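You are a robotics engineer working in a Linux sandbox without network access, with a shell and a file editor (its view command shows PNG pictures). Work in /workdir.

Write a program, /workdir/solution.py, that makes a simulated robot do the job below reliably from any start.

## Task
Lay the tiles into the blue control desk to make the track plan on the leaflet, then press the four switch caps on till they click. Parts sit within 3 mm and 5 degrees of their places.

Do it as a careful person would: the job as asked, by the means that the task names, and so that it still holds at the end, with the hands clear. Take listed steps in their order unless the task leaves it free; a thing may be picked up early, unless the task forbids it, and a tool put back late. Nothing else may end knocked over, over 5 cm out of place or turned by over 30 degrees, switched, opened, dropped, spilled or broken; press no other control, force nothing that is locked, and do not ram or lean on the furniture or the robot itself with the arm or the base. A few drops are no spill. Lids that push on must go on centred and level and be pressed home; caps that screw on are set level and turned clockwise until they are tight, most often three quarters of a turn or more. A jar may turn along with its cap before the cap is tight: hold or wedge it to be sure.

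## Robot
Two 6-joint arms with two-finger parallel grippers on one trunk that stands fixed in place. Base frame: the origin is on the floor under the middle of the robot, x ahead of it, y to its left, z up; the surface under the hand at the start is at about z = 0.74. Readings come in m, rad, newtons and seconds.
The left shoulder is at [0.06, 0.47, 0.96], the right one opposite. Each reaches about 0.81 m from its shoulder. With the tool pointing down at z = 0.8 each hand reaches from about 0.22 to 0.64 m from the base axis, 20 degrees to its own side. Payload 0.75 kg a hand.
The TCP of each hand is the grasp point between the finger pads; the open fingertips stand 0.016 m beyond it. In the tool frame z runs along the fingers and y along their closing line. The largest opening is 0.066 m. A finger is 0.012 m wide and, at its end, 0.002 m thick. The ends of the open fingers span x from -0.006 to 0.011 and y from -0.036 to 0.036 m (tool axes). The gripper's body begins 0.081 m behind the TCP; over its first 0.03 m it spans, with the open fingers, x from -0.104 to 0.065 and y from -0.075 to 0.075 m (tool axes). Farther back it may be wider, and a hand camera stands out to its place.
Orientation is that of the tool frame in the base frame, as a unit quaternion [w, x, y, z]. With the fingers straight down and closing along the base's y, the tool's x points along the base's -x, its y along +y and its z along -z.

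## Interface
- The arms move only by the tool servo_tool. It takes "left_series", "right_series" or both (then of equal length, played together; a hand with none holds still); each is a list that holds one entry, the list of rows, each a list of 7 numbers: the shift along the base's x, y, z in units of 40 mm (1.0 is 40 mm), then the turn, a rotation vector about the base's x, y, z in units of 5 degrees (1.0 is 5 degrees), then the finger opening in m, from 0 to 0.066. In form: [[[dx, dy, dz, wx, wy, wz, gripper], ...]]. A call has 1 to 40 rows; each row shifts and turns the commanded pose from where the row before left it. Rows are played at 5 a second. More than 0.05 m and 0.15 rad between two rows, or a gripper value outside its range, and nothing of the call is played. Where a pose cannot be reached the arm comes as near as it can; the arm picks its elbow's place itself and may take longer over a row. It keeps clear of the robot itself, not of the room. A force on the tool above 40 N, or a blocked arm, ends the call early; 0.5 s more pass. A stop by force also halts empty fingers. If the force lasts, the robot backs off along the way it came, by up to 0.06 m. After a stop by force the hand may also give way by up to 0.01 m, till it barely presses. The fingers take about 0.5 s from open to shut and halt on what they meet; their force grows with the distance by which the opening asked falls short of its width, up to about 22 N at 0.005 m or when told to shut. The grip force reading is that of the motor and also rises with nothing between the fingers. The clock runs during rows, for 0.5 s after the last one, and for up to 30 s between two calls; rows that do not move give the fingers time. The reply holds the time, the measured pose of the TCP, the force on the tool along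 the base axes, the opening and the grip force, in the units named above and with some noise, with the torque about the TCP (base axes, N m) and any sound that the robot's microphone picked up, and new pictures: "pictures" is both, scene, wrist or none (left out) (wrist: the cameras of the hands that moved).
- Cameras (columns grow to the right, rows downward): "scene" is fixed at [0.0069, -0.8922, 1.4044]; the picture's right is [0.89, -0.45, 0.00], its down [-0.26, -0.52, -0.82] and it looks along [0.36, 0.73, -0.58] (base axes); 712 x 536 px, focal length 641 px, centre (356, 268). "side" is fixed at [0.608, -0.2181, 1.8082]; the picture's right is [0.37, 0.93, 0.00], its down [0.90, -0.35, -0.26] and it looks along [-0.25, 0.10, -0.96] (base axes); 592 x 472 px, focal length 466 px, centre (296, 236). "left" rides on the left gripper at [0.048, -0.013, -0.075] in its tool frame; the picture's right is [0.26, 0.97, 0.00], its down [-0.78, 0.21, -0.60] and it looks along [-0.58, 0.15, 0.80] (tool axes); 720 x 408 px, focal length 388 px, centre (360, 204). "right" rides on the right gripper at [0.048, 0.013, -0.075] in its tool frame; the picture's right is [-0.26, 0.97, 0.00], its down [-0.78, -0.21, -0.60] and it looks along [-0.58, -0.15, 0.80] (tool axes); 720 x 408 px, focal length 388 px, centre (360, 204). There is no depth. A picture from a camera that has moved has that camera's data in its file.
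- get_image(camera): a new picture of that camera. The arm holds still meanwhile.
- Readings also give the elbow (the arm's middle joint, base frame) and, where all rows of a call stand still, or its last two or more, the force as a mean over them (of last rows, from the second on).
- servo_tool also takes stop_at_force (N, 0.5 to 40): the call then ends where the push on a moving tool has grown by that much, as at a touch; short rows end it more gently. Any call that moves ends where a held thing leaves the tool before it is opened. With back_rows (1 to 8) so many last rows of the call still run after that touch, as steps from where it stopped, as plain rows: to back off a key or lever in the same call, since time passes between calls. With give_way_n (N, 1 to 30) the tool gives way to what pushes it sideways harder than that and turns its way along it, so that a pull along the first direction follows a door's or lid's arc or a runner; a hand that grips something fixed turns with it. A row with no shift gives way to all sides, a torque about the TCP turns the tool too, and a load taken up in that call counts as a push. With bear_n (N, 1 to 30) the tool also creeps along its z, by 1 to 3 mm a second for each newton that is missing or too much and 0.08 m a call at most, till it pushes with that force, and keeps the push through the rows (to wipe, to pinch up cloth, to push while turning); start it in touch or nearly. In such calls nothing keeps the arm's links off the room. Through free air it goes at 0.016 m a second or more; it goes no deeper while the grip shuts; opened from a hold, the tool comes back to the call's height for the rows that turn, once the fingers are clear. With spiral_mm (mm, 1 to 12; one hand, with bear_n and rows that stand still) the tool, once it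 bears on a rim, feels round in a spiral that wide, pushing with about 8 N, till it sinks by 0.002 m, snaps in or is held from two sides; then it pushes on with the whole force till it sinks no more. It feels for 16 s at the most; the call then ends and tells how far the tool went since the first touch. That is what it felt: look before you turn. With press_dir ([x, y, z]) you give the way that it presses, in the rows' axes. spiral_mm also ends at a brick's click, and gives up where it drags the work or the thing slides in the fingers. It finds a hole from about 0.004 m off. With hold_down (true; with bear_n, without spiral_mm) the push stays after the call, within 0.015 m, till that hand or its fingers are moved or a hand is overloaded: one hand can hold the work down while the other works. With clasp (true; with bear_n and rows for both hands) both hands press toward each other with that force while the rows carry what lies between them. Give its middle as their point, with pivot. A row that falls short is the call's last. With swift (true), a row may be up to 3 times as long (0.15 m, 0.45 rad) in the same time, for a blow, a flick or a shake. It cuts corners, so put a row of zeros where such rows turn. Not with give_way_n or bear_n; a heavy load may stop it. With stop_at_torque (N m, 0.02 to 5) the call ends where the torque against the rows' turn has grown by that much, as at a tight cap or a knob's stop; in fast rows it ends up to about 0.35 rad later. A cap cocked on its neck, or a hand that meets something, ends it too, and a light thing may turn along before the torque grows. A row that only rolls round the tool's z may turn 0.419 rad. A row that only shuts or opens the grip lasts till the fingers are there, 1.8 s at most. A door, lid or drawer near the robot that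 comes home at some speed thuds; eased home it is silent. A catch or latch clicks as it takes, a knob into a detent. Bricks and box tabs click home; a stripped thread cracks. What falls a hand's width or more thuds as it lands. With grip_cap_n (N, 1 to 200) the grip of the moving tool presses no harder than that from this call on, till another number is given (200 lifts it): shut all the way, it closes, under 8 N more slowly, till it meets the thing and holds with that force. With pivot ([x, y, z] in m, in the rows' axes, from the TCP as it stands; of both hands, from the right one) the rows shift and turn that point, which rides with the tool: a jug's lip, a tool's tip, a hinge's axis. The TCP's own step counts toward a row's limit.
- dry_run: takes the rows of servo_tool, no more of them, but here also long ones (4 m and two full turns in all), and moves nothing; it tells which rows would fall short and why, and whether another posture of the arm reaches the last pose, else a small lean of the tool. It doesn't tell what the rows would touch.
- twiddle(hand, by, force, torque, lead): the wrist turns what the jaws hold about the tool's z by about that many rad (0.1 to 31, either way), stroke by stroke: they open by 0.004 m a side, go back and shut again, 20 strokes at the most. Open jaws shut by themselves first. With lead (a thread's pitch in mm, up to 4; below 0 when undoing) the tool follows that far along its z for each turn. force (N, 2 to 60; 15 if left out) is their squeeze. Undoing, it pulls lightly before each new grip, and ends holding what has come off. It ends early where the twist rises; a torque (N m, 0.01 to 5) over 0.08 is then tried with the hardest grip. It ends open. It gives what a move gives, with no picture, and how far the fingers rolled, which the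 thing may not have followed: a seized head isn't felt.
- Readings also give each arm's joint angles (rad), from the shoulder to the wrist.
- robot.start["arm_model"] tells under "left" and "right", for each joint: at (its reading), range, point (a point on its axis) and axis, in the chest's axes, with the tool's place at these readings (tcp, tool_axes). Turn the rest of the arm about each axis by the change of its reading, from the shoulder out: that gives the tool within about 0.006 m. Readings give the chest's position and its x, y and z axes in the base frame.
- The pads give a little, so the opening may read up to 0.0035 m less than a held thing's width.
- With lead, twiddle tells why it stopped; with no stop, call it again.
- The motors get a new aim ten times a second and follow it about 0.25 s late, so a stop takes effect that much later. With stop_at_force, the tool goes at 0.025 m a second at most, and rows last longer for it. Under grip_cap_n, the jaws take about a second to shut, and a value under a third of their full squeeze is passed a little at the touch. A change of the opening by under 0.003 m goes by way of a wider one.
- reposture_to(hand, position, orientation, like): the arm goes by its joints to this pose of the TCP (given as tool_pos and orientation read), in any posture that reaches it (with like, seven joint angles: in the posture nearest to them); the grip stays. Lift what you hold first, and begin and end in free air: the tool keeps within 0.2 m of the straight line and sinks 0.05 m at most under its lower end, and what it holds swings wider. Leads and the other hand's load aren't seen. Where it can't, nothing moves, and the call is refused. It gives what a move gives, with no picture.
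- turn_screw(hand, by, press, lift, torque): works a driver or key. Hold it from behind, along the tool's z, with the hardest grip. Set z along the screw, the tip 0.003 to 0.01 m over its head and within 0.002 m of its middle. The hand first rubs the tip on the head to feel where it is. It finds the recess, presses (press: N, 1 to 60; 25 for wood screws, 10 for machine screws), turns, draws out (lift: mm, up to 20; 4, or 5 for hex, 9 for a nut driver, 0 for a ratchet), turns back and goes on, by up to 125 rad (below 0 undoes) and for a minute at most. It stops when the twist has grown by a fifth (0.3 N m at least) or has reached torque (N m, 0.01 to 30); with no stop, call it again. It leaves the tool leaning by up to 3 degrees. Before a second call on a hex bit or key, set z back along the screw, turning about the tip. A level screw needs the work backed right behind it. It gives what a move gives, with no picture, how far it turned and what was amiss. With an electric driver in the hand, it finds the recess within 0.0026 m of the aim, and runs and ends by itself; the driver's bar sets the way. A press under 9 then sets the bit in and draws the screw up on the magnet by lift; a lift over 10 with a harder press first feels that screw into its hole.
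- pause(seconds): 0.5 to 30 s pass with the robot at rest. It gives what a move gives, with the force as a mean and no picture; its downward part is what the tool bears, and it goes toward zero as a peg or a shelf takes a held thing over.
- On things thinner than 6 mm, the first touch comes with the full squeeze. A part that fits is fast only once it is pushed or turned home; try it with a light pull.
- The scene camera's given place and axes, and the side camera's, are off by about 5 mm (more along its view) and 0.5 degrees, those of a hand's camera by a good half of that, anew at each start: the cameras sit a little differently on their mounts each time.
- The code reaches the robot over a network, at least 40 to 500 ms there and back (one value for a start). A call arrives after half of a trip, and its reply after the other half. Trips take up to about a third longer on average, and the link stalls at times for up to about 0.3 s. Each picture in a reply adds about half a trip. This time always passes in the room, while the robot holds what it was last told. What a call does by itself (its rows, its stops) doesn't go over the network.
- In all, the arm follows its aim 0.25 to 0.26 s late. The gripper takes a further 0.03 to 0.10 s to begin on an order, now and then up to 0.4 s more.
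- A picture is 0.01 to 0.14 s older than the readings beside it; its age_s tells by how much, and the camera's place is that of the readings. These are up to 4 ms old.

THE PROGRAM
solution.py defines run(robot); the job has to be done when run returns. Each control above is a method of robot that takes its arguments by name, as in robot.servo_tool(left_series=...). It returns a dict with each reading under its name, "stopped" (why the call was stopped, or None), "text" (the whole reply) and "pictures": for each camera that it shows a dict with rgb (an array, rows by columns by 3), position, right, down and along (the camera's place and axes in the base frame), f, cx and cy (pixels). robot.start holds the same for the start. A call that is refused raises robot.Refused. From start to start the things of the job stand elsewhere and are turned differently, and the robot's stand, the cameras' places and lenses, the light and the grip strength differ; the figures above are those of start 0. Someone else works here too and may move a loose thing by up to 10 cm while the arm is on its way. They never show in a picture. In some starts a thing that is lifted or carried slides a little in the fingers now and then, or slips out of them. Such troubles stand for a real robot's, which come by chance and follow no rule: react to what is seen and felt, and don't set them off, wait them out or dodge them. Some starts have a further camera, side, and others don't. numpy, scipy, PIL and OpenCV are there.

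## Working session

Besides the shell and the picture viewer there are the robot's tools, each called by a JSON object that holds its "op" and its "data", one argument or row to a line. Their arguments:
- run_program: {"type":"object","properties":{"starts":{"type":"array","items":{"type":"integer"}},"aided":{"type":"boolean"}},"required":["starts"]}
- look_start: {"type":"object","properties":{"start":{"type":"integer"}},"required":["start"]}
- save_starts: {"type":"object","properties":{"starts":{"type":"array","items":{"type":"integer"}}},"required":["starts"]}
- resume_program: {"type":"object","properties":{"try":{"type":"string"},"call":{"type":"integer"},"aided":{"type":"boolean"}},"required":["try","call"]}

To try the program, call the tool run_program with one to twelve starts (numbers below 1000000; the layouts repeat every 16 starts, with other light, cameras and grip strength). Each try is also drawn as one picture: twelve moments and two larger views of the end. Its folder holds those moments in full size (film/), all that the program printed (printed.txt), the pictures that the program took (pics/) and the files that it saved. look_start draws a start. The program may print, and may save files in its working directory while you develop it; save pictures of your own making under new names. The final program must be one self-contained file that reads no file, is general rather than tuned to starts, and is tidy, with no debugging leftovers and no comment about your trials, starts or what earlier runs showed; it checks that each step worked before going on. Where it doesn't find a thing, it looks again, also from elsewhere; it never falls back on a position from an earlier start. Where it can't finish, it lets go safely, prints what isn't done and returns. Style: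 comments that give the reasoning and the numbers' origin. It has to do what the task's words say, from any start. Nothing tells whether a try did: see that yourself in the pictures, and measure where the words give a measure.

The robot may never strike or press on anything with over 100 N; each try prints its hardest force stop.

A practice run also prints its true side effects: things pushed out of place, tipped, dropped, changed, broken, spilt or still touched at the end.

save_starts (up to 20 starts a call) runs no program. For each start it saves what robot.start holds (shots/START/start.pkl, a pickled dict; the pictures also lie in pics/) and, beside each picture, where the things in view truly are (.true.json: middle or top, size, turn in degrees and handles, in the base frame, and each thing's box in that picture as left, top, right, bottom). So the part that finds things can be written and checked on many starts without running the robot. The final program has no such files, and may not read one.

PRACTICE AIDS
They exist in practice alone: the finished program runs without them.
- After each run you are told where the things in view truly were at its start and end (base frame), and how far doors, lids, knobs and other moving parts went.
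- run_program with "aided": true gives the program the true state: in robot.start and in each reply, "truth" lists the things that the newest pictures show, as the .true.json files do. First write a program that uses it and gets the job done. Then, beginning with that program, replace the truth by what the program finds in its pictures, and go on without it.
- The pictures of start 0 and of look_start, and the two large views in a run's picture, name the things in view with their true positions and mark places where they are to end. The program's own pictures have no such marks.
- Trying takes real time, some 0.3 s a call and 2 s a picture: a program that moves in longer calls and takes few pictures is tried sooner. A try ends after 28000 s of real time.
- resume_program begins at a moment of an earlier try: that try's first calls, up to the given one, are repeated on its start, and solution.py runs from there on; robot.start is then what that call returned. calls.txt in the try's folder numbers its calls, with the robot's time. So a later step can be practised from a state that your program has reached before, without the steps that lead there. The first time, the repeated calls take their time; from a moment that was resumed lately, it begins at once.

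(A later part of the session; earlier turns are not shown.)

{"op": "run_program", "data": {
  "starts": [1],
  "aided": true
}}

```text
start 1: the program crashed; ended at 4 s after 2 calls; force stops 0; side effects: none; picture: runs/007_start1/film.png
truly, at the start (base frame, m): buffer stop tile middle [0.256, -0.216, 0.751], turned -27.0 degrees; platform tile middle [0.432, 0.243, 0.751], turned 92.0 degrees; curve tile middle [0.423, -0.293, 0.751], turned -67.0 degrees; engine shed tile middle [0.459, 0.153, 0.751], turned -145.0 degrees; signal tile middle [0.248, -0.054, 0.751], turned -22.0 degrees; points tile middle [0.261, -0.436, 0.751], turned -129.0 degrees; points tile middle [0.592, 0.181, 0.751], turned 175.0 degrees; mirrored points tile middle [0.33, 0.065, 0.751], turned 167.0 degrees; blank tile middle [0.609, -0.448, 0.751], turned 142.0 degrees; curve tile middle [0.372, 0.171, 0.751], turned 111.0 degrees; straight tile middle [0.215, 0.17, 0.751], turned 94.0 degrees; turntable tile middle [0.343, -0.422, 0.751], turned -27.0 degrees; black switch cap middle [0.291, 0.131, 0.748], turned -17.0 degrees; black switch cap middle [0.292, -0.308, 0.748], turned -166.0 degrees; black switch cap middle [0.487, -0.285, 0.748], turned 37.0 degrees; green switch cap middle [0.419, 0.041, 0.748], turned -44.0 degrees
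truly, at the end (base frame, m): buffer stop tile middle [0.256, -0.216, 0.751], turned -27.0 degrees; platform tile middle [0.432, 0.243, 0.751], turned 92.0 degrees; curve tile middle [0.423, -0.293, 0.751], turned -67.0 degrees; engine shed tile middle [0.459, 0.153, 0.751], turned -145.0 degrees; signal tile middle [0.248, -0.054, 0.751], turned -22.0 degrees; points tile middle [0.261, -0.436, 0.751], turned -129.0 degrees; points tile middle [0.592, 0.181, 0.751], turned 175.0 degrees; mirrored points tile middle [0.33, 0.065, 0.751], turned 167.0 degrees; blank tile middle [0.609, -0.448, 0.751], turned 142.0 degrees; curve tile middle [0.372, 0.171, 0.751], turned 111.0 degrees; straight tile middle [0.215, 0.17, 0.751], turned 94.0 degrees; turntable tile middle [0.343, -0.422, 0.751], turned -27.0 degrees; black switch cap middle [0.291, 0.131, 0.748], turned -17.0 degrees; black switch cap middle [0.292, -0.308, 0.748], turned -166.0 degrees; black switch cap middle [0.487, -0.285, 0.748], turned 37.0 degrees; green switch cap middle [0.419, 0.041, 0.748], turned -44.0 degrees
Traceback (most recent call last):
  File "solution.py", line 1407, in run
    job.scene.calibrate()
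    ~~~~~~~~~~~~~~~~~~~^^
  File "solution.py", line 975, in calibrate
    self.sight_fingers(arm, arm.look())
                            ~~~~~~~~^^
  File "solution.py", line 899, in look
    self.read(reply)
    ~~~~~~~~~^^^^^^^
  File "solution.py", line 765, in read
    self.q = self.chain.angles(reply[self.hand + "_joint angles"])
                               ~~~~~^^^^^^^^^^^^^^^^^^^^^^^^^^^^^
KeyError: 'right_joint angles'
```

```bash
cd /workdir && ls && wc -l src/*.py && cat build.sh devtail.py x1.py ed.py
```

```text
an1.py
an10.py
an2.py
an3.py
an4.py
an5.py
an5b.py
an6.py
an7.py
an8.py
an9.py
base.py
build.sh
dev.py
devtail.py
e1.py
e2.py
e3.py
e4.py
e5.py
ed.py
ef.py
kin.py
mv.py
pics
plot.py
runs
shots
solution.py
src
start0
t1.py
t10.py
t11.py
t12.py
t13.py
t14.py
t15.py
t2.py
t3.py
t4.py
t5.py
t6.py
t7.py
t8.py
t9.py
tt.py
v
x1.py
   46 src/00_head.py
  129 src/10_geom.py
  170 src/20_edges.py
   59 src/30_models.py
  154 src/35_parts.py
   77 src/40_calib.py
   91 src/50_room.py
  184 src/60_arm.py
  213 src/70_scene.py
  251 src/80_job.py
 1374 total
#!/bin/bash
# build.sh [final]
cd /workdir
if [ "$1" = final ]; then cat src/*.py | grep -v '# DEV$' > solution.py; else cat src/*.py devtail.py $1 > solution.py; fi
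python3 -c "import ast;ast.parse(open('solution.py').read())" && wc -l solution.py


# ---- development only
import pickle as _pickle, time as _time
np.set_printoptions(precision=1, suppress=True, linewidth=220)
_STATE = {"n": 0, "pic": 0, "t": 0.0, "file": "dbg.txt"}
def note(*a):
    with open(_STATE["file"], "a") as f: print("c%d p%d %.0fs" % (_STATE["n"], _STATE["pic"], _STATE["t"]), *a, file=f)
def show(pose):
    v = to_vector(pose); return "%s %s" % (v[:3] * 1000, v[3:] / DEG)
class Recorder:
    def __init__(s, robot):
        s.robot = robot; s.start = robot.start; s.Refused = robot.Refused
        s.live = not hasattr(robot, "replay")
        s.log("start", {}, robot.start)
    def log(s, name, kw, r):
        if not s.live: return
        r = dict(r); r["pictures"] = {c: {k: v for k, v in p.items() if k != "rgb"} for c, p in (r.get("pictures") or {}).items()}
        with open("calls.pkl", "ab") as f: _pickle.dump((name, kw, r, _STATE["pic"]), f)
    def __getattr__(s, name):
        def call(**kw):
            r = getattr(s.robot, name)(**kw)
            _STATE["n"] += 1; _STATE["pic"] += bool(r.get("pictures")); _STATE["t"] = r.get("time_s", _STATE["t"])
            s.log(name, kw, r)
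            extra = [l for l in r["text"].split("\n") if not l.startswith(("left_", "right_", "chest", "time")) and "allow a turn" not in l]
            if r["stopped"] or (extra and name != "get_image"): note("  !!", r["stopped"], extra)
            return r
        return call

def run(robot):
    robot = Recorder(robot)
    job = Job(robot)
    job.scene.calibrate()
    job.scene.search([step.kind for step in job.steps])
    for i in (0, 2, 4, 5, 12):
        job.do_step(job.steps[i])
def sub(p,*pairs):
    p='/workdir/src/'+p;s=open(p).read()
    for a,b in pairs:
        assert a in s,(p,a);s=s.replace(a,b)
    open(p,'w').write(s)
```

```bash
cd /workdir && cat src/00_head.py src/10_geom.py src/20_edges.py src/30_models.py
```

```text
"""Lay twelve tiles into the control desk and press the four switch caps on.

The arms' readings are several degrees off, so the hand cameras calibrate them:
every picture of the desk, of a loose part or of the fingers refines one model of
joint offsets and camera mounts.  Each part is then measured where it lies, measured
again in the fingers, set into its place and checked there in a picture.

Lengths are in metres and angles in radians.  A pose is a 4 x 4 matrix; unless told
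otherwise it maps a thing's own frame into the base frame.  The frame of a part or of
the desk lies in the middle of its top face, with z up.
"""
import itertools
import math

import cv2
import numpy as np
from scipy.spatial.transform import Rotation

MM = 0.001
DEG = math.pi / 180
UP = np.array([0.0, 0.0, 1.0])
HANDS = ("left", "right")
TABLE_Z = 0.74                      # given in the task

# Sizes of the kit, measured in close pictures of the hand cameras.
PITCH = 46 * MM                     # from pocket to pocket
POCKET_HALF = 18.5 * MM             # a tile's foot has 0.5 mm of play and a 3 mm chamfer
DESK_HALF = np.array([106.0, 83.0]) * MM
DESK_TOP = TABLE_Z + 26 * MM
PIN_HEIGHT = 22 * MM                # of the switches' pins over the desk
TILE_HALF = 22.5 * MM
TILE_HEIGHT = 22 * MM
HEAD_HEIGHT = 10 * MM               # the wide upper part of a tile, which stays over the desk
CAP_RADIUS = 10 * MM
CAP_DISC = 6.5 * MM                 # radius of the grey disc on a cap's top
CAP_HEIGHT = 16 * MM

# The leaflet's plan in the order of its steps: back, middle and front row, each from
# left to right.  The desk's x runs to the right and its y away from the yellow strip.
# Each entry is a tile's kind and how many quarter turns it lies from PRINTS.
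PLAN = (
    (("buffer stop", 2), ("platform", 0), ("curve", 1), ("engine shed", 1)),
    (("signal", 0), ("points", 0), ("points", 2), ("mirrored points", 0)),
    (("blank", 0), ("curve", 3), ("straight", 0), ("turntable", 0)),
)
CAP_PLAN = (("black cap", 1, 1), ("black cap", 1, 2), ("black cap", 1, 3), ("green cap", 2, 3))


# ---------------------------------------------------------------- poses

def rot_y(angle):
    c, s = math.cos(angle), math.sin(angle)
    return np.array([[c, 0, s], [0, 1, 0], [-s, 0, c]])


def rot_z(angle):
    c, s = math.cos(angle), math.sin(angle)
    return np.array([[c, -s, 0], [s, c, 0], [0, 0, 1]])


def make_pose(rotation=None, position=(0, 0, 0)):
    pose = np.eye(4)
    if rotation is not None:
        pose[:3, :3] = rotation
    pose[:3, 3] = position
    return pose


def level_pose(x, y, z, yaw=0.0):
    return make_pose(rot_z(yaw), (x, y, z))


def invert(pose):
    return make_pose(pose[:3, :3].T, -pose[:3, :3].T @ pose[:3, 3])


def apply(pose, points):
    return np.asarray(points) @ pose[:3, :3].T + pose[:3, 3]


def shifted(pose, shift):
    return make_pose(pose[:3, :3], pose[:3, 3] + shift)


def from_vector(vector):
    """The pose of six numbers: a shift and a rotation vector."""
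    return make_pose(cv2.Rodrigues(np.array(vector[3:6], float))[0], vector[:3])


def to_vector(pose):
    return np.r_[pose[:3, 3], Rotation.from_matrix(pose[:3, :3]).as_rotvec()]


def yaw_of(pose):
    return math.atan2(pose[1, 0] - pose[0, 1], pose[0, 0] + pose[1, 1])


def tilt_of(pose):
    return math.acos(np.clip(pose[2, 2], -1, 1))


def wrap(angle, period=2 * math.pi):
    return (angle + period / 2) % period - period / 2


def apart(a, b):
    """How far two poses lie from each other, seen from above."""
    return math.hypot(*(a[:2, 3] - b[:2, 3]))


def adjoint(pose):
    """Carries a small motion (shift, turn) from the pose's own frame into its parent's."""
    rotation = pose[:3, :3]
    x, y, z = pose[:3, 3]
    matrix = np.zeros((6, 6))
    matrix[:3, :3] = matrix[3:, 3:] = rotation
    matrix[:3, 3:] = np.array([[0, -z, y], [z, 0, -x], [-y, x, 0]]) @ rotation
    return matrix


# ---------------------------------------------------------------- kinematics

class Chain:
    """One arm: waist, shoulder, elbow and a wrist whose three axes meet in a point.

    Angles are counted as on the right arm; three of the left arm's axes are mirrored.
    """

    def __init__(self, start, hand):
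        model = start["arm_model"][hand]
        self.signs = np.array([-1, 1, 1, -1, 1, -1]) if hand == "left" else np.ones(6)
        shoulder, elbow, wrist = (np.array(model["point"][i]) for i in (1, 3, 5))
        self.shoulder = shoulder + np.round(start["chest position"], 3)
        self.upper = np.linalg.norm(elbow - shoulder)
        self.fore = np.linalg.norm(wrist - elbow)
        self.hand = np.linalg.norm(model["tcp"] - wrist)
        at = self.angles(model["at"])
        forward, _, up = rot_z(-at[0]) @ (elbow - shoulder)
        self.crank = math.atan2(forward, up) - at[1]    # the upper arm is L-shaped
        self.low, self.high = np.delete(np.array(model["range"]), 2, axis=0).T

    def angles(self, reading):
        """The third of the seven readings belongs to no real joint."""
        return np.delete(np.array(reading, float), 2) * self.signs

    def links(self, q):
        """The tool's pose and, for each joint, a point on its axis and the axis."""
        waist = rot_z(q[0])
        elbow = self.shoulder + waist @ rot_y(q[1] + self.crank)[:, 2] * self.upper
        fore = waist @ rot_y(q[1] + q[2]) @ rot_z(q[3])
        wrist = elbow + fore[:, 2] * self.fore
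        tool = fore @ rot_y(q[4]) @ rot_z(q[5])
        points = np.array([self.shoulder, self.shoulder, elbow, wrist, wrist, wrist])
        axes = np.array([UP, waist[:, 1], waist[:, 1], fore[:, 2], fore[:, 1], tool[:, 2]])
        return make_pose(tool, wrist + tool[:, 2] * self.hand), points, axes

    def forward(self, q):
        return self.links(q)[0]

    def inverse(self, tools):
        """Joint angles, elbow up, for one or many poses; out of reach, the elbow is straight."""
        x, y, z = np.moveaxis(tools[..., :3, 3] - tools[..., :3, 2] * self.hand - self.shoulder, -1, 0)
        cosine = (x * x + y * y + z * z - self.upper ** 2 - self.fore ** 2) / (2 * self.upper * self.fore)
        bend = np.arccos(np.clip(cosine, -1, 1))
        waist = np.arctan2(y, x)
        shoulder = (np.arctan2(np.hypot(x, y), z) - self.crank
                    - np.arctan2(self.fore * np.sin(bend), self.upper + self.fore * np.cos(bend)))
        elbow = bend + self.crank
        # The rows of the tool's rotation, taken into the forearm's frame.
        x, y, z = np.moveaxis(tools[..., :3, :3], (-2, -1), (0, 1))
        x, y = x * np.cos(waist) + y * np.sin(waist), y * np.cos(waist) - x * np.sin(waist)
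        pitch = shoulder + elbow
        x, z = x * np.cos(pitch) - z * np.sin(pitch), z * np.cos(pitch) + x * np.sin(pitch)
        return np.stack([waist, shoulder, elbow, np.arctan2(y[2], x[2]),
                         np.arccos(np.clip(z[2], -1, 1)), np.arctan2(z[1], -z[0])], axis=-1)


# ---------------------------------------------------------------- pictures and edges
# A thing's outline is an array of samples.  Each row holds a point, the edge's direction
# and three weights on red, green and blue.  The weighted sum is higher on the left of the
# edge than on its right, so a shape that stands out is drawn counterclockwise.

def line_edge(a, b, weights, step=1.5 * MM):
    a, b = np.array(a, float), np.array(b, float)
    length = np.linalg.norm(b - a)
    count = max(1, round(length / step))
    shares = np.arange(1, count + 1)[:, None] / (count + 1)
    return np.hstack([a + shares * (b - a), np.tile(np.r_[(b - a) / length, weights], (count, 1))])


def polygon_edges(corners, z, weights, step=1.5 * MM):
    corners = [(x, y, z) for x, y in corners]
    return np.vstack([line_edge(a, b, weights, step) for a, b in zip(corners, corners[1:] + corners[:1])])


def disc(radius, centre=(0, 0)):
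    angles = np.arange(0, 360, 10) * DEG
    return np.c_[np.cos(angles), np.sin(angles)] * radius + centre


def box(x0, x1, y0, y1):
    return np.array([(x0, y0), (x1, y0), (x1, y1), (x0, y1)], float)


def square(half):
    return box(-half, half, -half, half)


def sample(image, pixels):
    """The image at an array of (column, row) places, shaped rows x columns x 2."""
    pixels = np.clip(pixels, -9, 9999).astype(np.float32)
    return cv2.remap(image, pixels, None, cv2.INTER_LINEAR, borderMode=cv2.BORDER_REPLICATE)


class View:
    """One picture.  For a hand's camera it also keeps the joint angles it was taken at."""

    def __init__(self, picture, hand=None, q=None, opening=None):
        self.rgb = cv2.GaussianBlur(np.asarray(picture["rgb"], np.float32), (0, 0), 0.7)
        self.focal = picture["f"]
        self.centre = np.array([picture["cx"], picture["cy"]]) - 0.5
        axes = np.array([picture["right"], picture["down"], picture["along"]]).T
        self.camera = make_pose(Rotation.from_matrix(axes).as_matrix(), picture["position"])
        self.hand, self.q, self.opening = hand, q, opening
        self.uncover()

    def uncover(self):
        self.clear = np.zeros(self.rgb.shape[:2], np.uint8)
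        self.clear[3:-3, 3:-3] = 1

    def cover(self, points, margin):
        """Leave out the polygon through points (camera frame), widened by some pixels."""
        polygon = [np.round(self.project(points)).astype(np.int32)]
        cv2.fillPoly(self.clear, polygon, 0)
        cv2.polylines(self.clear, polygon, True, 0, 2 * margin)

    def project(self, points):
        return points[..., :2] / np.maximum(points[..., 2:], MM) * self.focal + self.centre

    def pixels_of(self, points):
        return self.project(apply(invert(self.camera), points))

    def shows(self, pixels):
        rows, columns = self.clear.shape
        return self.clear[np.clip(pixels[..., 1] + 0.5, 0, rows - 1).astype(int),
                          np.clip(pixels[..., 0] + 0.5, 0, columns - 1).astype(int)] > 0

    def from_above(self, area, z, cell):
        """The picture redrawn on a level plane: colours, where they are valid, and places."""
        x0, x1, y0, y1 = area
        x, y = np.meshgrid(np.arange(x0, x1, cell), np.arange(y0, y1, cell))
        places = np.dstack([x, y, np.full_like(x, z)])
        pixels = self.pixels_of(places)
        return sample(self.rgb, pixels), self.shows(pixels), places

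    def normals(self, edges, pose):
        """Where samples fall in the picture, and the unit steps to their left."""
        points = apply(pose, edges[:, :3])
        pixels = self.project(points)
        along = self.project(points + edges[:, 3:6] @ pose[:3, :3].T * 1e-5) - pixels
        along /= np.linalg.norm(along, axis=1, keepdims=True) + 1e-12
        return pixels, np.c_[along[:, 1], -along[:, 0]]

    def find_edges(self, edges, pixels, normals, radius):
        """For each sample: how far off the edge lies, its strength, and its brighter side."""
        steps = np.arange(-radius - 3, radius + 4)
        colours = sample(self.rgb, pixels[:, None] + steps[:, None] * normals[:, None])
        profile = np.einsum("nsc,nc->ns", colours, edges[:, 6:9])
        slope = profile[:, 2:] - profile[:, :-2]
        inner = slope[:, 2:-2]
        peaks = inner * (inner >= slope[:, 1:-3]) * (inner >= slope[:, 3:-1])
        peaks = peaks * (1 - 0.5 * (steps[3:-3] / (radius + 0.5)) ** 2)
        row, best = np.arange(len(edges)), peaks.argmax(1) + 2
        around = np.arange(-2, 3)
        hump = np.maximum(slope[row[:, None], best[:, None] + around] - 0.4 * slope[row, best, None], 1e-9)
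        left, right = colours[row, best + 3].sum(1) + 10, colours[row, best - 1].sum(1) + 10
        return steps[best + 1] + hump @ around / hump.sum(1), peaks.max(1), (left - right) / (left + right)


MIN_CONTRAST = 7            # grey levels over two pixels; the grain stays under it
BLOOM = (0.7, 0.4)          # pixels by which full white spreads over black: mean and spread


class Fit:
    """An outline fitted to a view.  Its pose is given in the camera's frame.

    spread tells how far the pose may stray from the guess, along and about its own axes.
    quality is the share of the visible samples that lie on an edge.
    """

    def __init__(self, view, edges, guess, spread, radii=(8, 4, 2, 2)):
        self.pose, self.info = guess, np.zeros((6, 6))
        self.quality, self.visible, self.count = 0.0, 0.0, 0
        prior = np.diag(1 / np.r_[spread, BLOOM[1]] ** 2)
        bloom = BLOOM[0]
        for radius in radii:
            pixels, normals = view.normals(edges, self.pose)
            shown = view.shows(pixels)
            if shown.sum() < 8:
                return
            pixels, normals, points = pixels[shown], normals[shown], edges[shown, :3]
            offset, strength, brighter = view.find_edges(edges[shown], pixels, normals, radius)
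            found = pixels + normals * offset[:, None]
            for step in range(4):
                seen = apply(self.pose, points)
                miss = ((found - view.project(seen)) * normals).sum(1) + bloom * brighter
                slope = np.c_[normals, -(normals * seen[:, :2]).sum(1) / seen[:, 2]]
                slope = slope * view.focal / seen[:, 2:] @ self.pose[:3, :3]
                jacobian = np.c_[slope, np.cross(points, slope), -brighter]
                # Neighbouring samples share their errors: each counts as good to half a pixel.
                weight = 4 * (strength > MIN_CONTRAST) / (1 + (miss / max(0.8, radius * 0.6 ** step)) ** 2) ** 2
                info = jacobian.T @ (jacobian * weight[:, None])
                pull = np.r_[to_vector(invert(self.pose) @ guess), BLOOM[0] - bloom]
                change = np.linalg.solve(info + prior, jacobian.T @ (weight * miss) + prior @ pull)
                self.pose, bloom = self.pose @ from_vector(change), bloom + change[6]
        self.info = info[:6, :6] - np.outer(info[6, :6], info[6, :6]) / (info[6, 6] + prior[6, 6])
        self.count = int(((strength > MIN_CONTRAST) & (abs(miss) < 1.0)).sum())
        self.quality, self.visible = self.count / shown.sum(), shown.mean()


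def search_fit(view, edges, guess, spread, enough=0.8, tries=12, radii=(12, 6, 3, 2)):
    """The best of several fits that begin around the guess."""
    random = np.random.default_rng(0)
    best = Fit(view, edges, guess, spread, radii)
    for _ in range(tries):
        if best.quality >= enough:
            break
        fit = Fit(view, edges, guess @ from_vector(random.normal(size=6) * spread), spread, radii)
        if fit.count * fit.quality > best.count * best.quality:
            best = fit
    return best


def spread_of(shift, height, tilt, turn):
    """A spread for Fit from millimetres and degrees."""
    return np.array([shift * MM, shift * MM, height * MM, tilt * DEG, tilt * DEG, turn * DEG])


def behind(eye, points, pose, half, height):
    """Which points a square block hides from the eye.  The block hangs under its pose."""
    to_block = invert(pose)
    eye, points = apply(to_block, eye), apply(to_block, points)
    ray = points - eye + 1e-12
    a, b = (np.array([-half, -half, -height]) - eye) / ray, (np.array([half, half, 0]) - eye) / ray
    return np.minimum(a, b).max(1) < np.minimum(np.maximum(a, b).min(1), 1)


# ---------------------------------------------------------------- what things look like

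def cell_pose(row, column):
    """A pocket's mouth in the desk's frame; row 0 is the back row."""
    return level_pose((column - 1.5) * PITCH, (1 - row) * PITCH, 0)


CELLS = list(itertools.product(range(3), range(4)))
STRIP = box(-60, 60, -81, -72) * MM         # the yellow strip along the desk's front
DESK_EDGES = np.vstack(
    [polygon_edges(square(1) * DESK_HALF, 0, (-0.7, 0, 0.8), step=2.5 * MM),
     polygon_edges(STRIP, 0.3 * MM, (0.7, 0.3, -0.3), step=2.5 * MM)]
    + [polygon_edges(square(POCKET_HALF) + cell_pose(*cell)[:2, 3], 0, (0.2, -0.3, -1), step=2.5 * MM)
       for cell in CELLS])

# One finger in the tool's frame, in mm from its pad, traced in the hand camera's picture:
# down the far edge, over the tip, up the near edge and round the knuckle.
FINGER = np.array([(-32.5, 9, -74), (-11.55, 3, -14), (-1.05, 0, 16), (8.8, 0, 16), (8.8, 2.1, 16),
                   (13.8, 12.85, -9), (19, 23.6, -34), (23, 27, -41), (23, 70, -41), (-32, 70, -74)]) * MM


def finger_outline(side, opening):
    return (FINGER + (0, opening / 2, 0)) * (1, side, 1)


def finger_edges(opening):
    edges = []
    for side in (1, -1):
        points = finger_outline(side, opening)
        edges += [line_edge(points[i], points[i + 1], np.full(3, side / 3), step=1.2 * MM) for i in (1, 2, 4)]
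    return np.vstack(edges)


def find_desk(view, area, yaws):
    """The place in the area where the picture best matches a blue plate with dark pockets."""
    cell = 4 * MM
    colours, valid, places = view.from_above(area, DESK_TOP, cell)
    red, green, blue = np.moveaxis(colours + 8, 2, 0)
    wood = valid & (red > 1.3 * blue)
    is_blue = np.float32(valid & (blue > 1.15 * red) & (green > 1.05 * red))
    is_dark = np.float32(valid & (red < 0.55 * np.median(red[wood] if wood.any() else red)))
    u, v = np.meshgrid(*[np.arange(-38, 39) * cell] * 2)
    best_score, best = -math.inf, None
    for yaw in yaws:
        x, y = u * math.cos(yaw) + v * math.sin(yaw), v * math.cos(yaw) - u * math.sin(yaw)
        outside = np.maximum(abs(x) - DESK_HALF[0], abs(y) - DESK_HALF[1])
        pockets = ((outside < -18 * MM) & (abs(wrap(x - PITCH / 2, PITCH)) < POCKET_HALF)
                   & (abs(wrap(y, PITCH)) < POCKET_HALF))
        strip = (abs(x) < STRIP[1, 0]) & (y > STRIP[0, 1]) & (y < STRIP[2, 1])
        plate = (outside < 0) & ~pockets & ~strip
        around = (outside > 8 * MM) & (outside < 25 * MM)
        pockets, strip, plate, around = (np.float32(m / m.sum()) for m in (pockets, strip, plate, around))
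        score = (cv2.filter2D(is_blue, -1, plate - 0.5 * (around + pockets) - 0.3 * strip)
                 + cv2.filter2D(is_dark, -1, 0.3 * (pockets - around - strip)))
        if score.max() > best_score:
            best_score, best = score.max(), level_pose(*places.reshape(-1, 3)[score.argmax()], yaw)
    return best
```

```bash
cd /workdir && cat src/35_parts.py src/40_calib.py src/50_room.py
```

```text
# The tiles' prints, in mm.  An ink is given by its share of the ground's red, green and blue.
BLACK, HOLE = (0.3, 0.3, 0.32), (0.2, 0.2, 0.2)
RED, YELLOW, BLUE, GREEN = (1.03, 0.37, 0.37), (1.15, 0.92, 0.3), (0.39, 0.54, 0.9), (0.4, 0.7, 0.48)
TRACK = box(-23, 23, -3, 3)
BRANCH = np.array([(-22.5, 3), (-22.5, -3), (-19.7, -3), (3, 19.7), (3, 22.5), (-3, 22.5)])
PRINTS = {
    "blank": [],
    "straight": [(BLACK, TRACK)],
    "curve": [(BLACK, BRANCH)],
    "buffer stop": [(BLACK, box(-23, 8, -3, 3)), (RED, box(8, 14, -11, 11))],
    "engine shed": [(BLACK, box(-23, -6, -3, 3)), (BLUE, box(-6, 18, -14, 14))],
    "platform": [(BLACK, TRACK), (YELLOW, box(-20, 20, 7, 18))],
    "signal": [(BLACK, TRACK), (BLACK, box(-12, 3, -13.7, -11.3)), (RED, disc(6.5, (9, -12.5)))],
    "points": [(BLACK, TRACK), (BLACK, BRANCH * (1, -1)), (HOLE, disc(5.5))],
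    "mirrored points": [(BLACK, TRACK), (BLACK, BRANCH), (HOLE, disc(5.5))],
    "turntable": [(GREEN, disc(18.5)), ((1, 1, 1), disc(14)), (BLACK, box(-23, -6, -3, 3)), (HOLE, disc(5.5))],
}
SAME_AFTER = {"blank": 1, "straight": 2}        # quarter turns that leave a print as it was


def is_tile(kind):
    return kind in PRINTS


def height_of(kind):
    return TILE_HEIGHT if is_tile(kind) else CAP_HEIGHT


def half_of(kind):
    return TILE_HALF if is_tile(kind) else CAP_RADIUS


def ink_at(kind, places, blur):
    """A print's colours at an array of places on the tile, blurred over some mm."""
    image = np.ones((400, 400, 3), np.float32)          # 8 pixels to the mm
    for ink, corners in PRINTS[kind]:
        cv2.fillPoly(image, [np.round(corners * 8 + 200).astype(np.int32)], ink)
    return sample(cv2.GaussianBlur(image, (0, 0), 8 * blur), places / MM * 8 + 200)


def print_edges(kind):
    """The edges within a print that no other ink covers."""
    if not PRINTS[kind]:
        return np.zeros((0, 9))
    edges = np.vstack([polygon_edges(corners * MM, 0, (0, 0, 0)) for _, corners in PRINTS[kind]])
    aside = np.c_[-edges[:, 4], edges[:, 3]] * MM
    left, right = ink_at(kind, np.array([edges[:, :2] + aside, edges[:, :2] - aside]), 0.1)
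    contrast = abs(left - right).sum(1, keepdims=True)
    edges[:, 6:] = (left - right) / (contrast + 1e-9)
    return edges[(contrast[:, 0] > 0.8) & (abs(edges[:, :2]).max(1) < TILE_HALF - 1.5 * MM)]


TILE_OUTLINE = polygon_edges(square(TILE_HALF), 0, (0, 0.4, 0.6))   # wood lacks green and blue
TILE_EDGES = {kind: np.vstack([TILE_OUTLINE, print_edges(kind)]) for kind in PRINTS}
TILE_GRID = np.dstack(np.meshgrid(*[np.linspace(-19.5, 19.5, 27) * MM] * 2, 0))
TILE_LOOKS = {(kind, turns): ink_at(kind, (TILE_GRID @ rot_z(turns * 90 * DEG))[..., :2], 0.9)
              for kind in PRINTS for turns in range(SAME_AFTER.get(kind, 4))}


def edges_of(kind, pose):
    """A part's edges when it has this pose in the camera's frame."""
    if is_tile(kind):
        return TILE_EDGES[kind]
    # Black and green are both poor in red.  A cap's outline runs round the far side of
    # its shoulder, which lies 2 mm under its top, and round the near side of its base.
    eye = invert(pose)[:2, 3]
    dark = (-1, 0, 0)
    shoulder, base = (polygon_edges(disc(CAP_RADIUS), z, dark) for z in (-2 * MM, -CAP_HEIGHT + 0.3 * MM))
    near = base[:, :2] @ eye > CAP_RADIUS ** 2
    edges = [polygon_edges(disc(CAP_DISC), 0, (1, 0, 0)), shoulder[~near], base[near]]
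    for i in np.flatnonzero(near != np.roll(near, 1)):
        a, b = (shoulder[i], base[i]) if near[i] else (base[i], shoulder[i])
        edges.append(line_edge(a[:3], b[:3], dark))
    return np.vstack(edges)


class Part:
    def __init__(self, kind, pose):
        self.kind, self.pose = kind, pose


def name_tile(view, pose):
    """The tile whose print shows at this pose, turned as its print is; None if none does."""
    pixels = view.pixels_of(apply(pose, TILE_GRID))
    colours, shown = sample(view.rgb, pixels), view.shows(pixels)
    if shown.mean() < 0.5:
        return None
    least = colours[shown].min(1)
    ground = np.median(colours[shown][least >= np.percentile(least, 60)], axis=0) + 1
    misses = {key: ((colours / ground - look)[shown] ** 2).mean() for key, look in TILE_LOOKS.items()}
    kind, turns = min(misses, key=misses.get)
    if misses[kind, turns] > 0.11 ** 2 or ground.min() < 0.72 * ground.max():
        return None
    return Part(kind, pose @ level_pose(0, 0, 0, turns * 90 * DEG))


def name_cap(view, pose):
    """The cap that shows at this pose; None if there is no grey disc in a darker rim."""
    rings = np.array([np.c_[disc(radius), np.zeros(36)] for radius in (3.5 * MM, 8.2 * MM)])
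    middle, rim = np.median(sample(view.rgb, view.pixels_of(apply(pose, rings))), axis=1)
    if rim[0] > 0.75 * middle[0] or middle.min() < 0.7 * middle.max():
        return None
    return Part("green cap" if rim[1] > 1.15 * max(rim[0], rim[2]) else "black cap", pose)


def peaks_of(score, floor, width):
    """The row and column of each place that beats the floor and its surroundings."""
    return map(tuple, np.argwhere((score > floor) & (score >= cv2.dilate(score, np.ones((width, width))))))


def find_tiles(view, area):
    """The level tiles on the table: squares of the right size that carry a known print."""
    half = 15
    colours, valid, places = view.from_above(area, TABLE_Z + TILE_HEIGHT, TILE_HALF / half)
    light = np.log(colours @ np.float32([0, 0.4, 0.6]) + 10)
    slope_x, slope_y = (cv2.Sobel(light, -1, *order, scale=1 / 8) * valid for order in ((1, 0), (0, 1)))
    u, v = np.meshgrid(*[np.arange(-22, 23)] * 2)
    scores = []
    for yaw in np.arange(0, 90, 6) * DEG:
        sides = []
        for angle in yaw + np.arange(4) * 90 * DEG:
            c, s = math.cos(angle), math.sin(angle)
            line = np.maximum(1 - abs(u * c + v * s - half), 0) * (abs(v * c - u * s) < half - 1)
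            inward = -(slope_x * c + slope_y * s) - abs(slope_y * c - slope_x * s)
            sides.append(cv2.filter2D(np.clip(inward / 0.06, 0, 1), -1, np.float32(line / line.sum())))
        scores.append(sum(sides) / 4)
    scores = np.array(scores)
    for peak in peaks_of(scores.max(0), 0.55, half):
        guess = level_pose(*places[peak], scores[:, peak[0], peak[1]].argmax() * 6 * DEG)
        fit = Fit(view, TILE_OUTLINE, invert(view.camera) @ guess, spread_of(3, 1, 0.3, 4), (6, 4, 2, 2))
        part = name_tile(view, view.camera @ fit.pose)
        if part and fit.quality > 0.55 and fit.visible > 0.85:
            yield part


def find_caps(view, area):
    """The upright caps on the table: bright discs in dark rings."""
    colours, valid, places = view.from_above(area, TABLE_Z + CAP_HEIGHT, MM)
    light = np.log(colours[..., 0] + 10)
    u, v = np.meshgrid(*[np.arange(-10, 11)] * 2)
    radius, sector = np.hypot(u, v) * MM, np.arctan2(v, u) // (60 * DEG) % 6

    def mean_over(mask):
        return cv2.filter2D(light, -1, np.float32(mask / mask.sum()))

    rim = np.max([mean_over((abs(radius - 8.3 * MM) < MM) & (sector == i)) for i in range(6)], axis=0)
    for peak in peaks_of((mean_over(radius < 5.5 * MM) - rim) * valid, 0.15, 21):
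        guess = invert(view.camera) @ level_pose(*places[peak])
        fit = Fit(view, edges_of("black cap", guess), guess, spread_of(2, 1, 0.3, 0.1), (4, 2, 2))
        part = name_cap(view, view.camera @ fit.pose)
        if part and fit.quality > 0.65 and fit.visible > 0.75:
            yield part


# ---------------------------------------------------------------- calibration

class Calibration:
    """The joint offsets and camera mounts of both arms and the desk's pose, by least squares.

    The unknowns are, for each hand, six offsets and six numbers for its camera's mount,
    and then the desk's x, y, z and yaw.
    """

    # Spreads after the task's figures: 2 to 6 degrees at the hand, some mm at its camera.
    ARM_SPREAD = np.r_[0.02, 0.02, 0.02, 0.05, 0.03, 0.06, 3 * MM, 3 * MM, 5 * MM, np.full(3, 0.35 * DEG)]
    DESK_SPREAD = np.array([50 * MM, 50 * MM, 1 * MM, 10 * DEG])
    WOBBLE = spread_of(0.3, 0.3, 0.12, 0.12)    # what this model leaves unexplained of a camera's pose

    def __init__(self, start, chains):
        self.chains = chains
        self.values = np.zeros(28)
        self.expected = np.zeros(28)
        self.sightings = []
        self.given_mounts = {
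            hand: invert(chain.forward(chain.angles(start["arm_model"][hand]["at"])))
            @ View(start["pictures"][hand]).camera for hand, chain in chains.items()}

    @staticmethod
    def slots(hand):
        first = 12 * HANDS.index(hand)
        return slice(first, first + 6), slice(first + 6, first + 12)

    def offsets(self, hand):
        return self.values[self.slots(hand)[0]]

    def mount(self, hand):
        return self.given_mounts[hand] @ from_vector(self.values[self.slots(hand)[1]])

    def tool(self, hand, q):
        """Where the tool truly is when the joints read q."""
        return self.chains[hand].forward(q + self.offsets(hand))

    @property
    def desk(self):
        return level_pose(*self.values[24:])

    def expect_desk(self, pose):
        self.values[24:] = self.expected[24:] = pose[0, 3], pose[1, 3], DESK_TOP, yaw_of(pose)

    def add(self, view, fit, of_desk):
        """Take in a fit of the desk, or else of the fingers."""
        carry = adjoint(invert(fit.pose)) * self.WOBBLE
        info = fit.info @ np.linalg.inv(np.eye(6) + carry @ carry.T @ fit.info)
        self.sightings.append((view.hand, view.q if of_desk else None, invert(fit.pose), info))
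        for _ in range(8):
            if self.improve() < 0.5 * MM:
                break

    def improve(self):
        prior = 1 / np.r_[self.ARM_SPREAD, self.ARM_SPREAD, self.DESK_SPREAD] ** 2
        normal, gradient = np.diag(prior), prior * (self.values - self.expected)
        desk, mounts = self.desk, {hand: self.mount(hand) for hand in HANDS}
        for hand, q, seen, info in self.sightings:
            offset_slots, mount_slots = self.slots(hand)
            jacobian = np.zeros((6, 28))
            camera = mounts[hand]               # in the frame of what was seen
            if q is not None:
                tool, points, axes = self.chains[hand].links(q + self.offsets(hand))
                camera = invert(desk) @ tool @ camera
                jacobian[:, offset_slots] = -adjoint(invert(desk)) @ np.c_[np.cross(points, axes), axes].T
                jacobian[:3, 24:27], jacobian[5, 27] = desk[:3, :3].T, 1
            jacobian[:, mount_slots] = -adjoint(camera)
            miss = to_vector(seen @ invert(camera))
            weighted = jacobian.T @ info / math.sqrt(1 + miss @ info @ miss / 25)
            normal += weighted @ jacobian
            gradient += weighted @ miss
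        change = np.linalg.solve(normal, gradient)
        self.values -= change
        return abs(change).max()


# ---------------------------------------------------------------- what the hands must keep clear of

FAR = 9.0
LEAFLET = (0.42, 0.297)         # an A3 sheet, which covers its easel
EASEL_LEAN = 30 * DEG
# What stands round the desk, in the desk's frame, triangulated from the two fixed cameras.
OTHER_EASEL = level_pose(0.625, 0.154, TABLE_Z - DESK_TOP)
FURNITURE = np.array([[(-FAR, 0.355, -FAR), (FAR, FAR, FAR)],           # the wall
                      [(-FAR, 0.273, 0.254), (-0.008, FAR, FAR)],       # the window and its sill
                      [(-FAR, -0.15, -FAR), (-0.40, 0.06, 0.035)],      # a pile of shirts
                      [(0.505, -0.09, -FAR), (FAR, 0.005, 0.035)]])     # a model turntable
PLATFORM = np.array([(-FAR, -FAR, -FAR), (0.165, FAR, 0.875)])          # under the arms; base frame

# Balls that enclose the hand: x, y, z in the tool's frame and the radius.
HAND_BALLS = np.array([(-100, 12, -115, 25), (-100, -12, -115, 25),     # the bracket on its back
                       (0, 48, -92, 36), (0, -48, -92, 36),             # the fingers' rail
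                       (44, 0, -85, 28),                                # the camera
                       (0, 0, -150, 40), (0, 0, -200, 45),              # motor and wrist
                       (2, 42, -48, 25), (2, -42, -48, 25),             # the knuckles
                       (3, 34, -10, 12), (3, -34, -10, 12)]) * MM


def box_distance(points, low, high):
    beyond = np.maximum(np.maximum(low - points, points - high), 0)
    return np.sqrt(np.einsum("...i,...i", beyond, beyond))


def part_distance(part, points):
    half = half_of(part.kind)
    return box_distance(apply(invert(part.pose), points), (-half, -half, -height_of(part.kind)), (half, half, 0))


def easel_distance(foot, width, points):
    """An easel is a wedge behind its board; its pose lies in the middle of the board's foot."""
    local = apply(invert(foot), points)
    return np.maximum(box_distance(local, (-width / 2, 0, -FAR), (width / 2, FAR, 0.27)),
                      local @ (0, -math.cos(EASEL_LEAN), math.sin(EASEL_LEAN)))


def carried(tools, points):
    """Where points of the tool's frame lie, for one or many poses of the tool."""
    return points @ np.swapaxes(tools[..., :3, :3], -1, -2) + tools[..., None, :3, 3]


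class Room:
    def __init__(self, calibration):
        self.calibration = calibration
        # The leaflet stands somewhere behind the desk: till it is seen, it is taken as wider and nearer.
        self.easel, self.easel_width = level_pose(0, 0.11, TABLE_Z - DESK_TOP), 0.7

    def furniture_distance(self, points):
        desk = self.calibration.desk
        local = apply(invert(desk), points)
        return np.min([easel_distance(desk @ self.easel, self.easel_width, points),
                       easel_distance(desk @ OTHER_EASEL, LEAFLET[0], points), box_distance(points, *PLATFORM)]
                      + [box_distance(local, *piece) for piece in FURNITURE], axis=0)

    def desk_distance(self, points):
        return box_distance(apply(invert(self.calibration.desk), points), np.r_[-DESK_HALF, -FAR], np.r_[DESK_HALF, 0])

    def clearance(self, tools):
        return (self.furniture_distance(carried(tools, HAND_BALLS[:, :3])) - HAND_BALLS[:, 3]).min(-1)

    def in_sight(self, eye, points):
        """Which points neither the furniture nor the desk hides from the eye."""
        rays = points + np.linspace(0, 0.8, 12)[:, None, None] ** 2 * (eye - points)
        return (np.minimum(self.furniture_distance(rays) - 5 * MM, self.desk_distance(rays)) > 0).all(0)

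    def find_leaflet(self, views):
        """Set the easel where paper borders on wood: first along its foot, then at its sides."""
        outline = polygon_edges(box(-LEAFLET[0] / 2, LEAFLET[0] / 2, 0, LEAFLET[1]), 0, (0, 0, 0), step=8 * MM)
        board = from_vector([0, 0, 2 * MM, 90 * DEG - EASEL_LEAN, 0, 0])

        def best(edges, poses):
            scores, inward = 0, np.cross(UP, edges[:, 3:6]) * 2 * MM
            sides = [carried(self.calibration.desk @ poses @ board, edges[:, :3] + way) for way in (inward, -inward)]
            for view in views:
                inside, outside = (view.pixels_of(side) for side in sides)
                contrast = (sample(view.rgb, inside) - sample(view.rgb, outside)) @ (-0.5, 0, 1)
                scores += (np.clip(contrast, 0, 30) * view.shows(inside) * view.shows(outside)).sum(1)
            return poses[scores.argmax()]

        foot = best(outline[outline[:, 1] == 0], np.array([
            level_pose(0, y * MM, TABLE_Z - DESK_TOP, yaw * DEG)
            for y in np.arange(95, 200, 1.5) for yaw in np.arange(-8, 8, 0.4)]))
        self.easel = best(outline[(outline[:, 1] > 0) & (outline[:, 1] < LEAFLET[1] / 2)],
                          np.array([foot @ level_pose(x * MM, 0, 0) for x in range(-130, 130)]))
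        self.easel_width = LEAFLET[0]
        note("leaflet", show(self.easel))  # DEV
```

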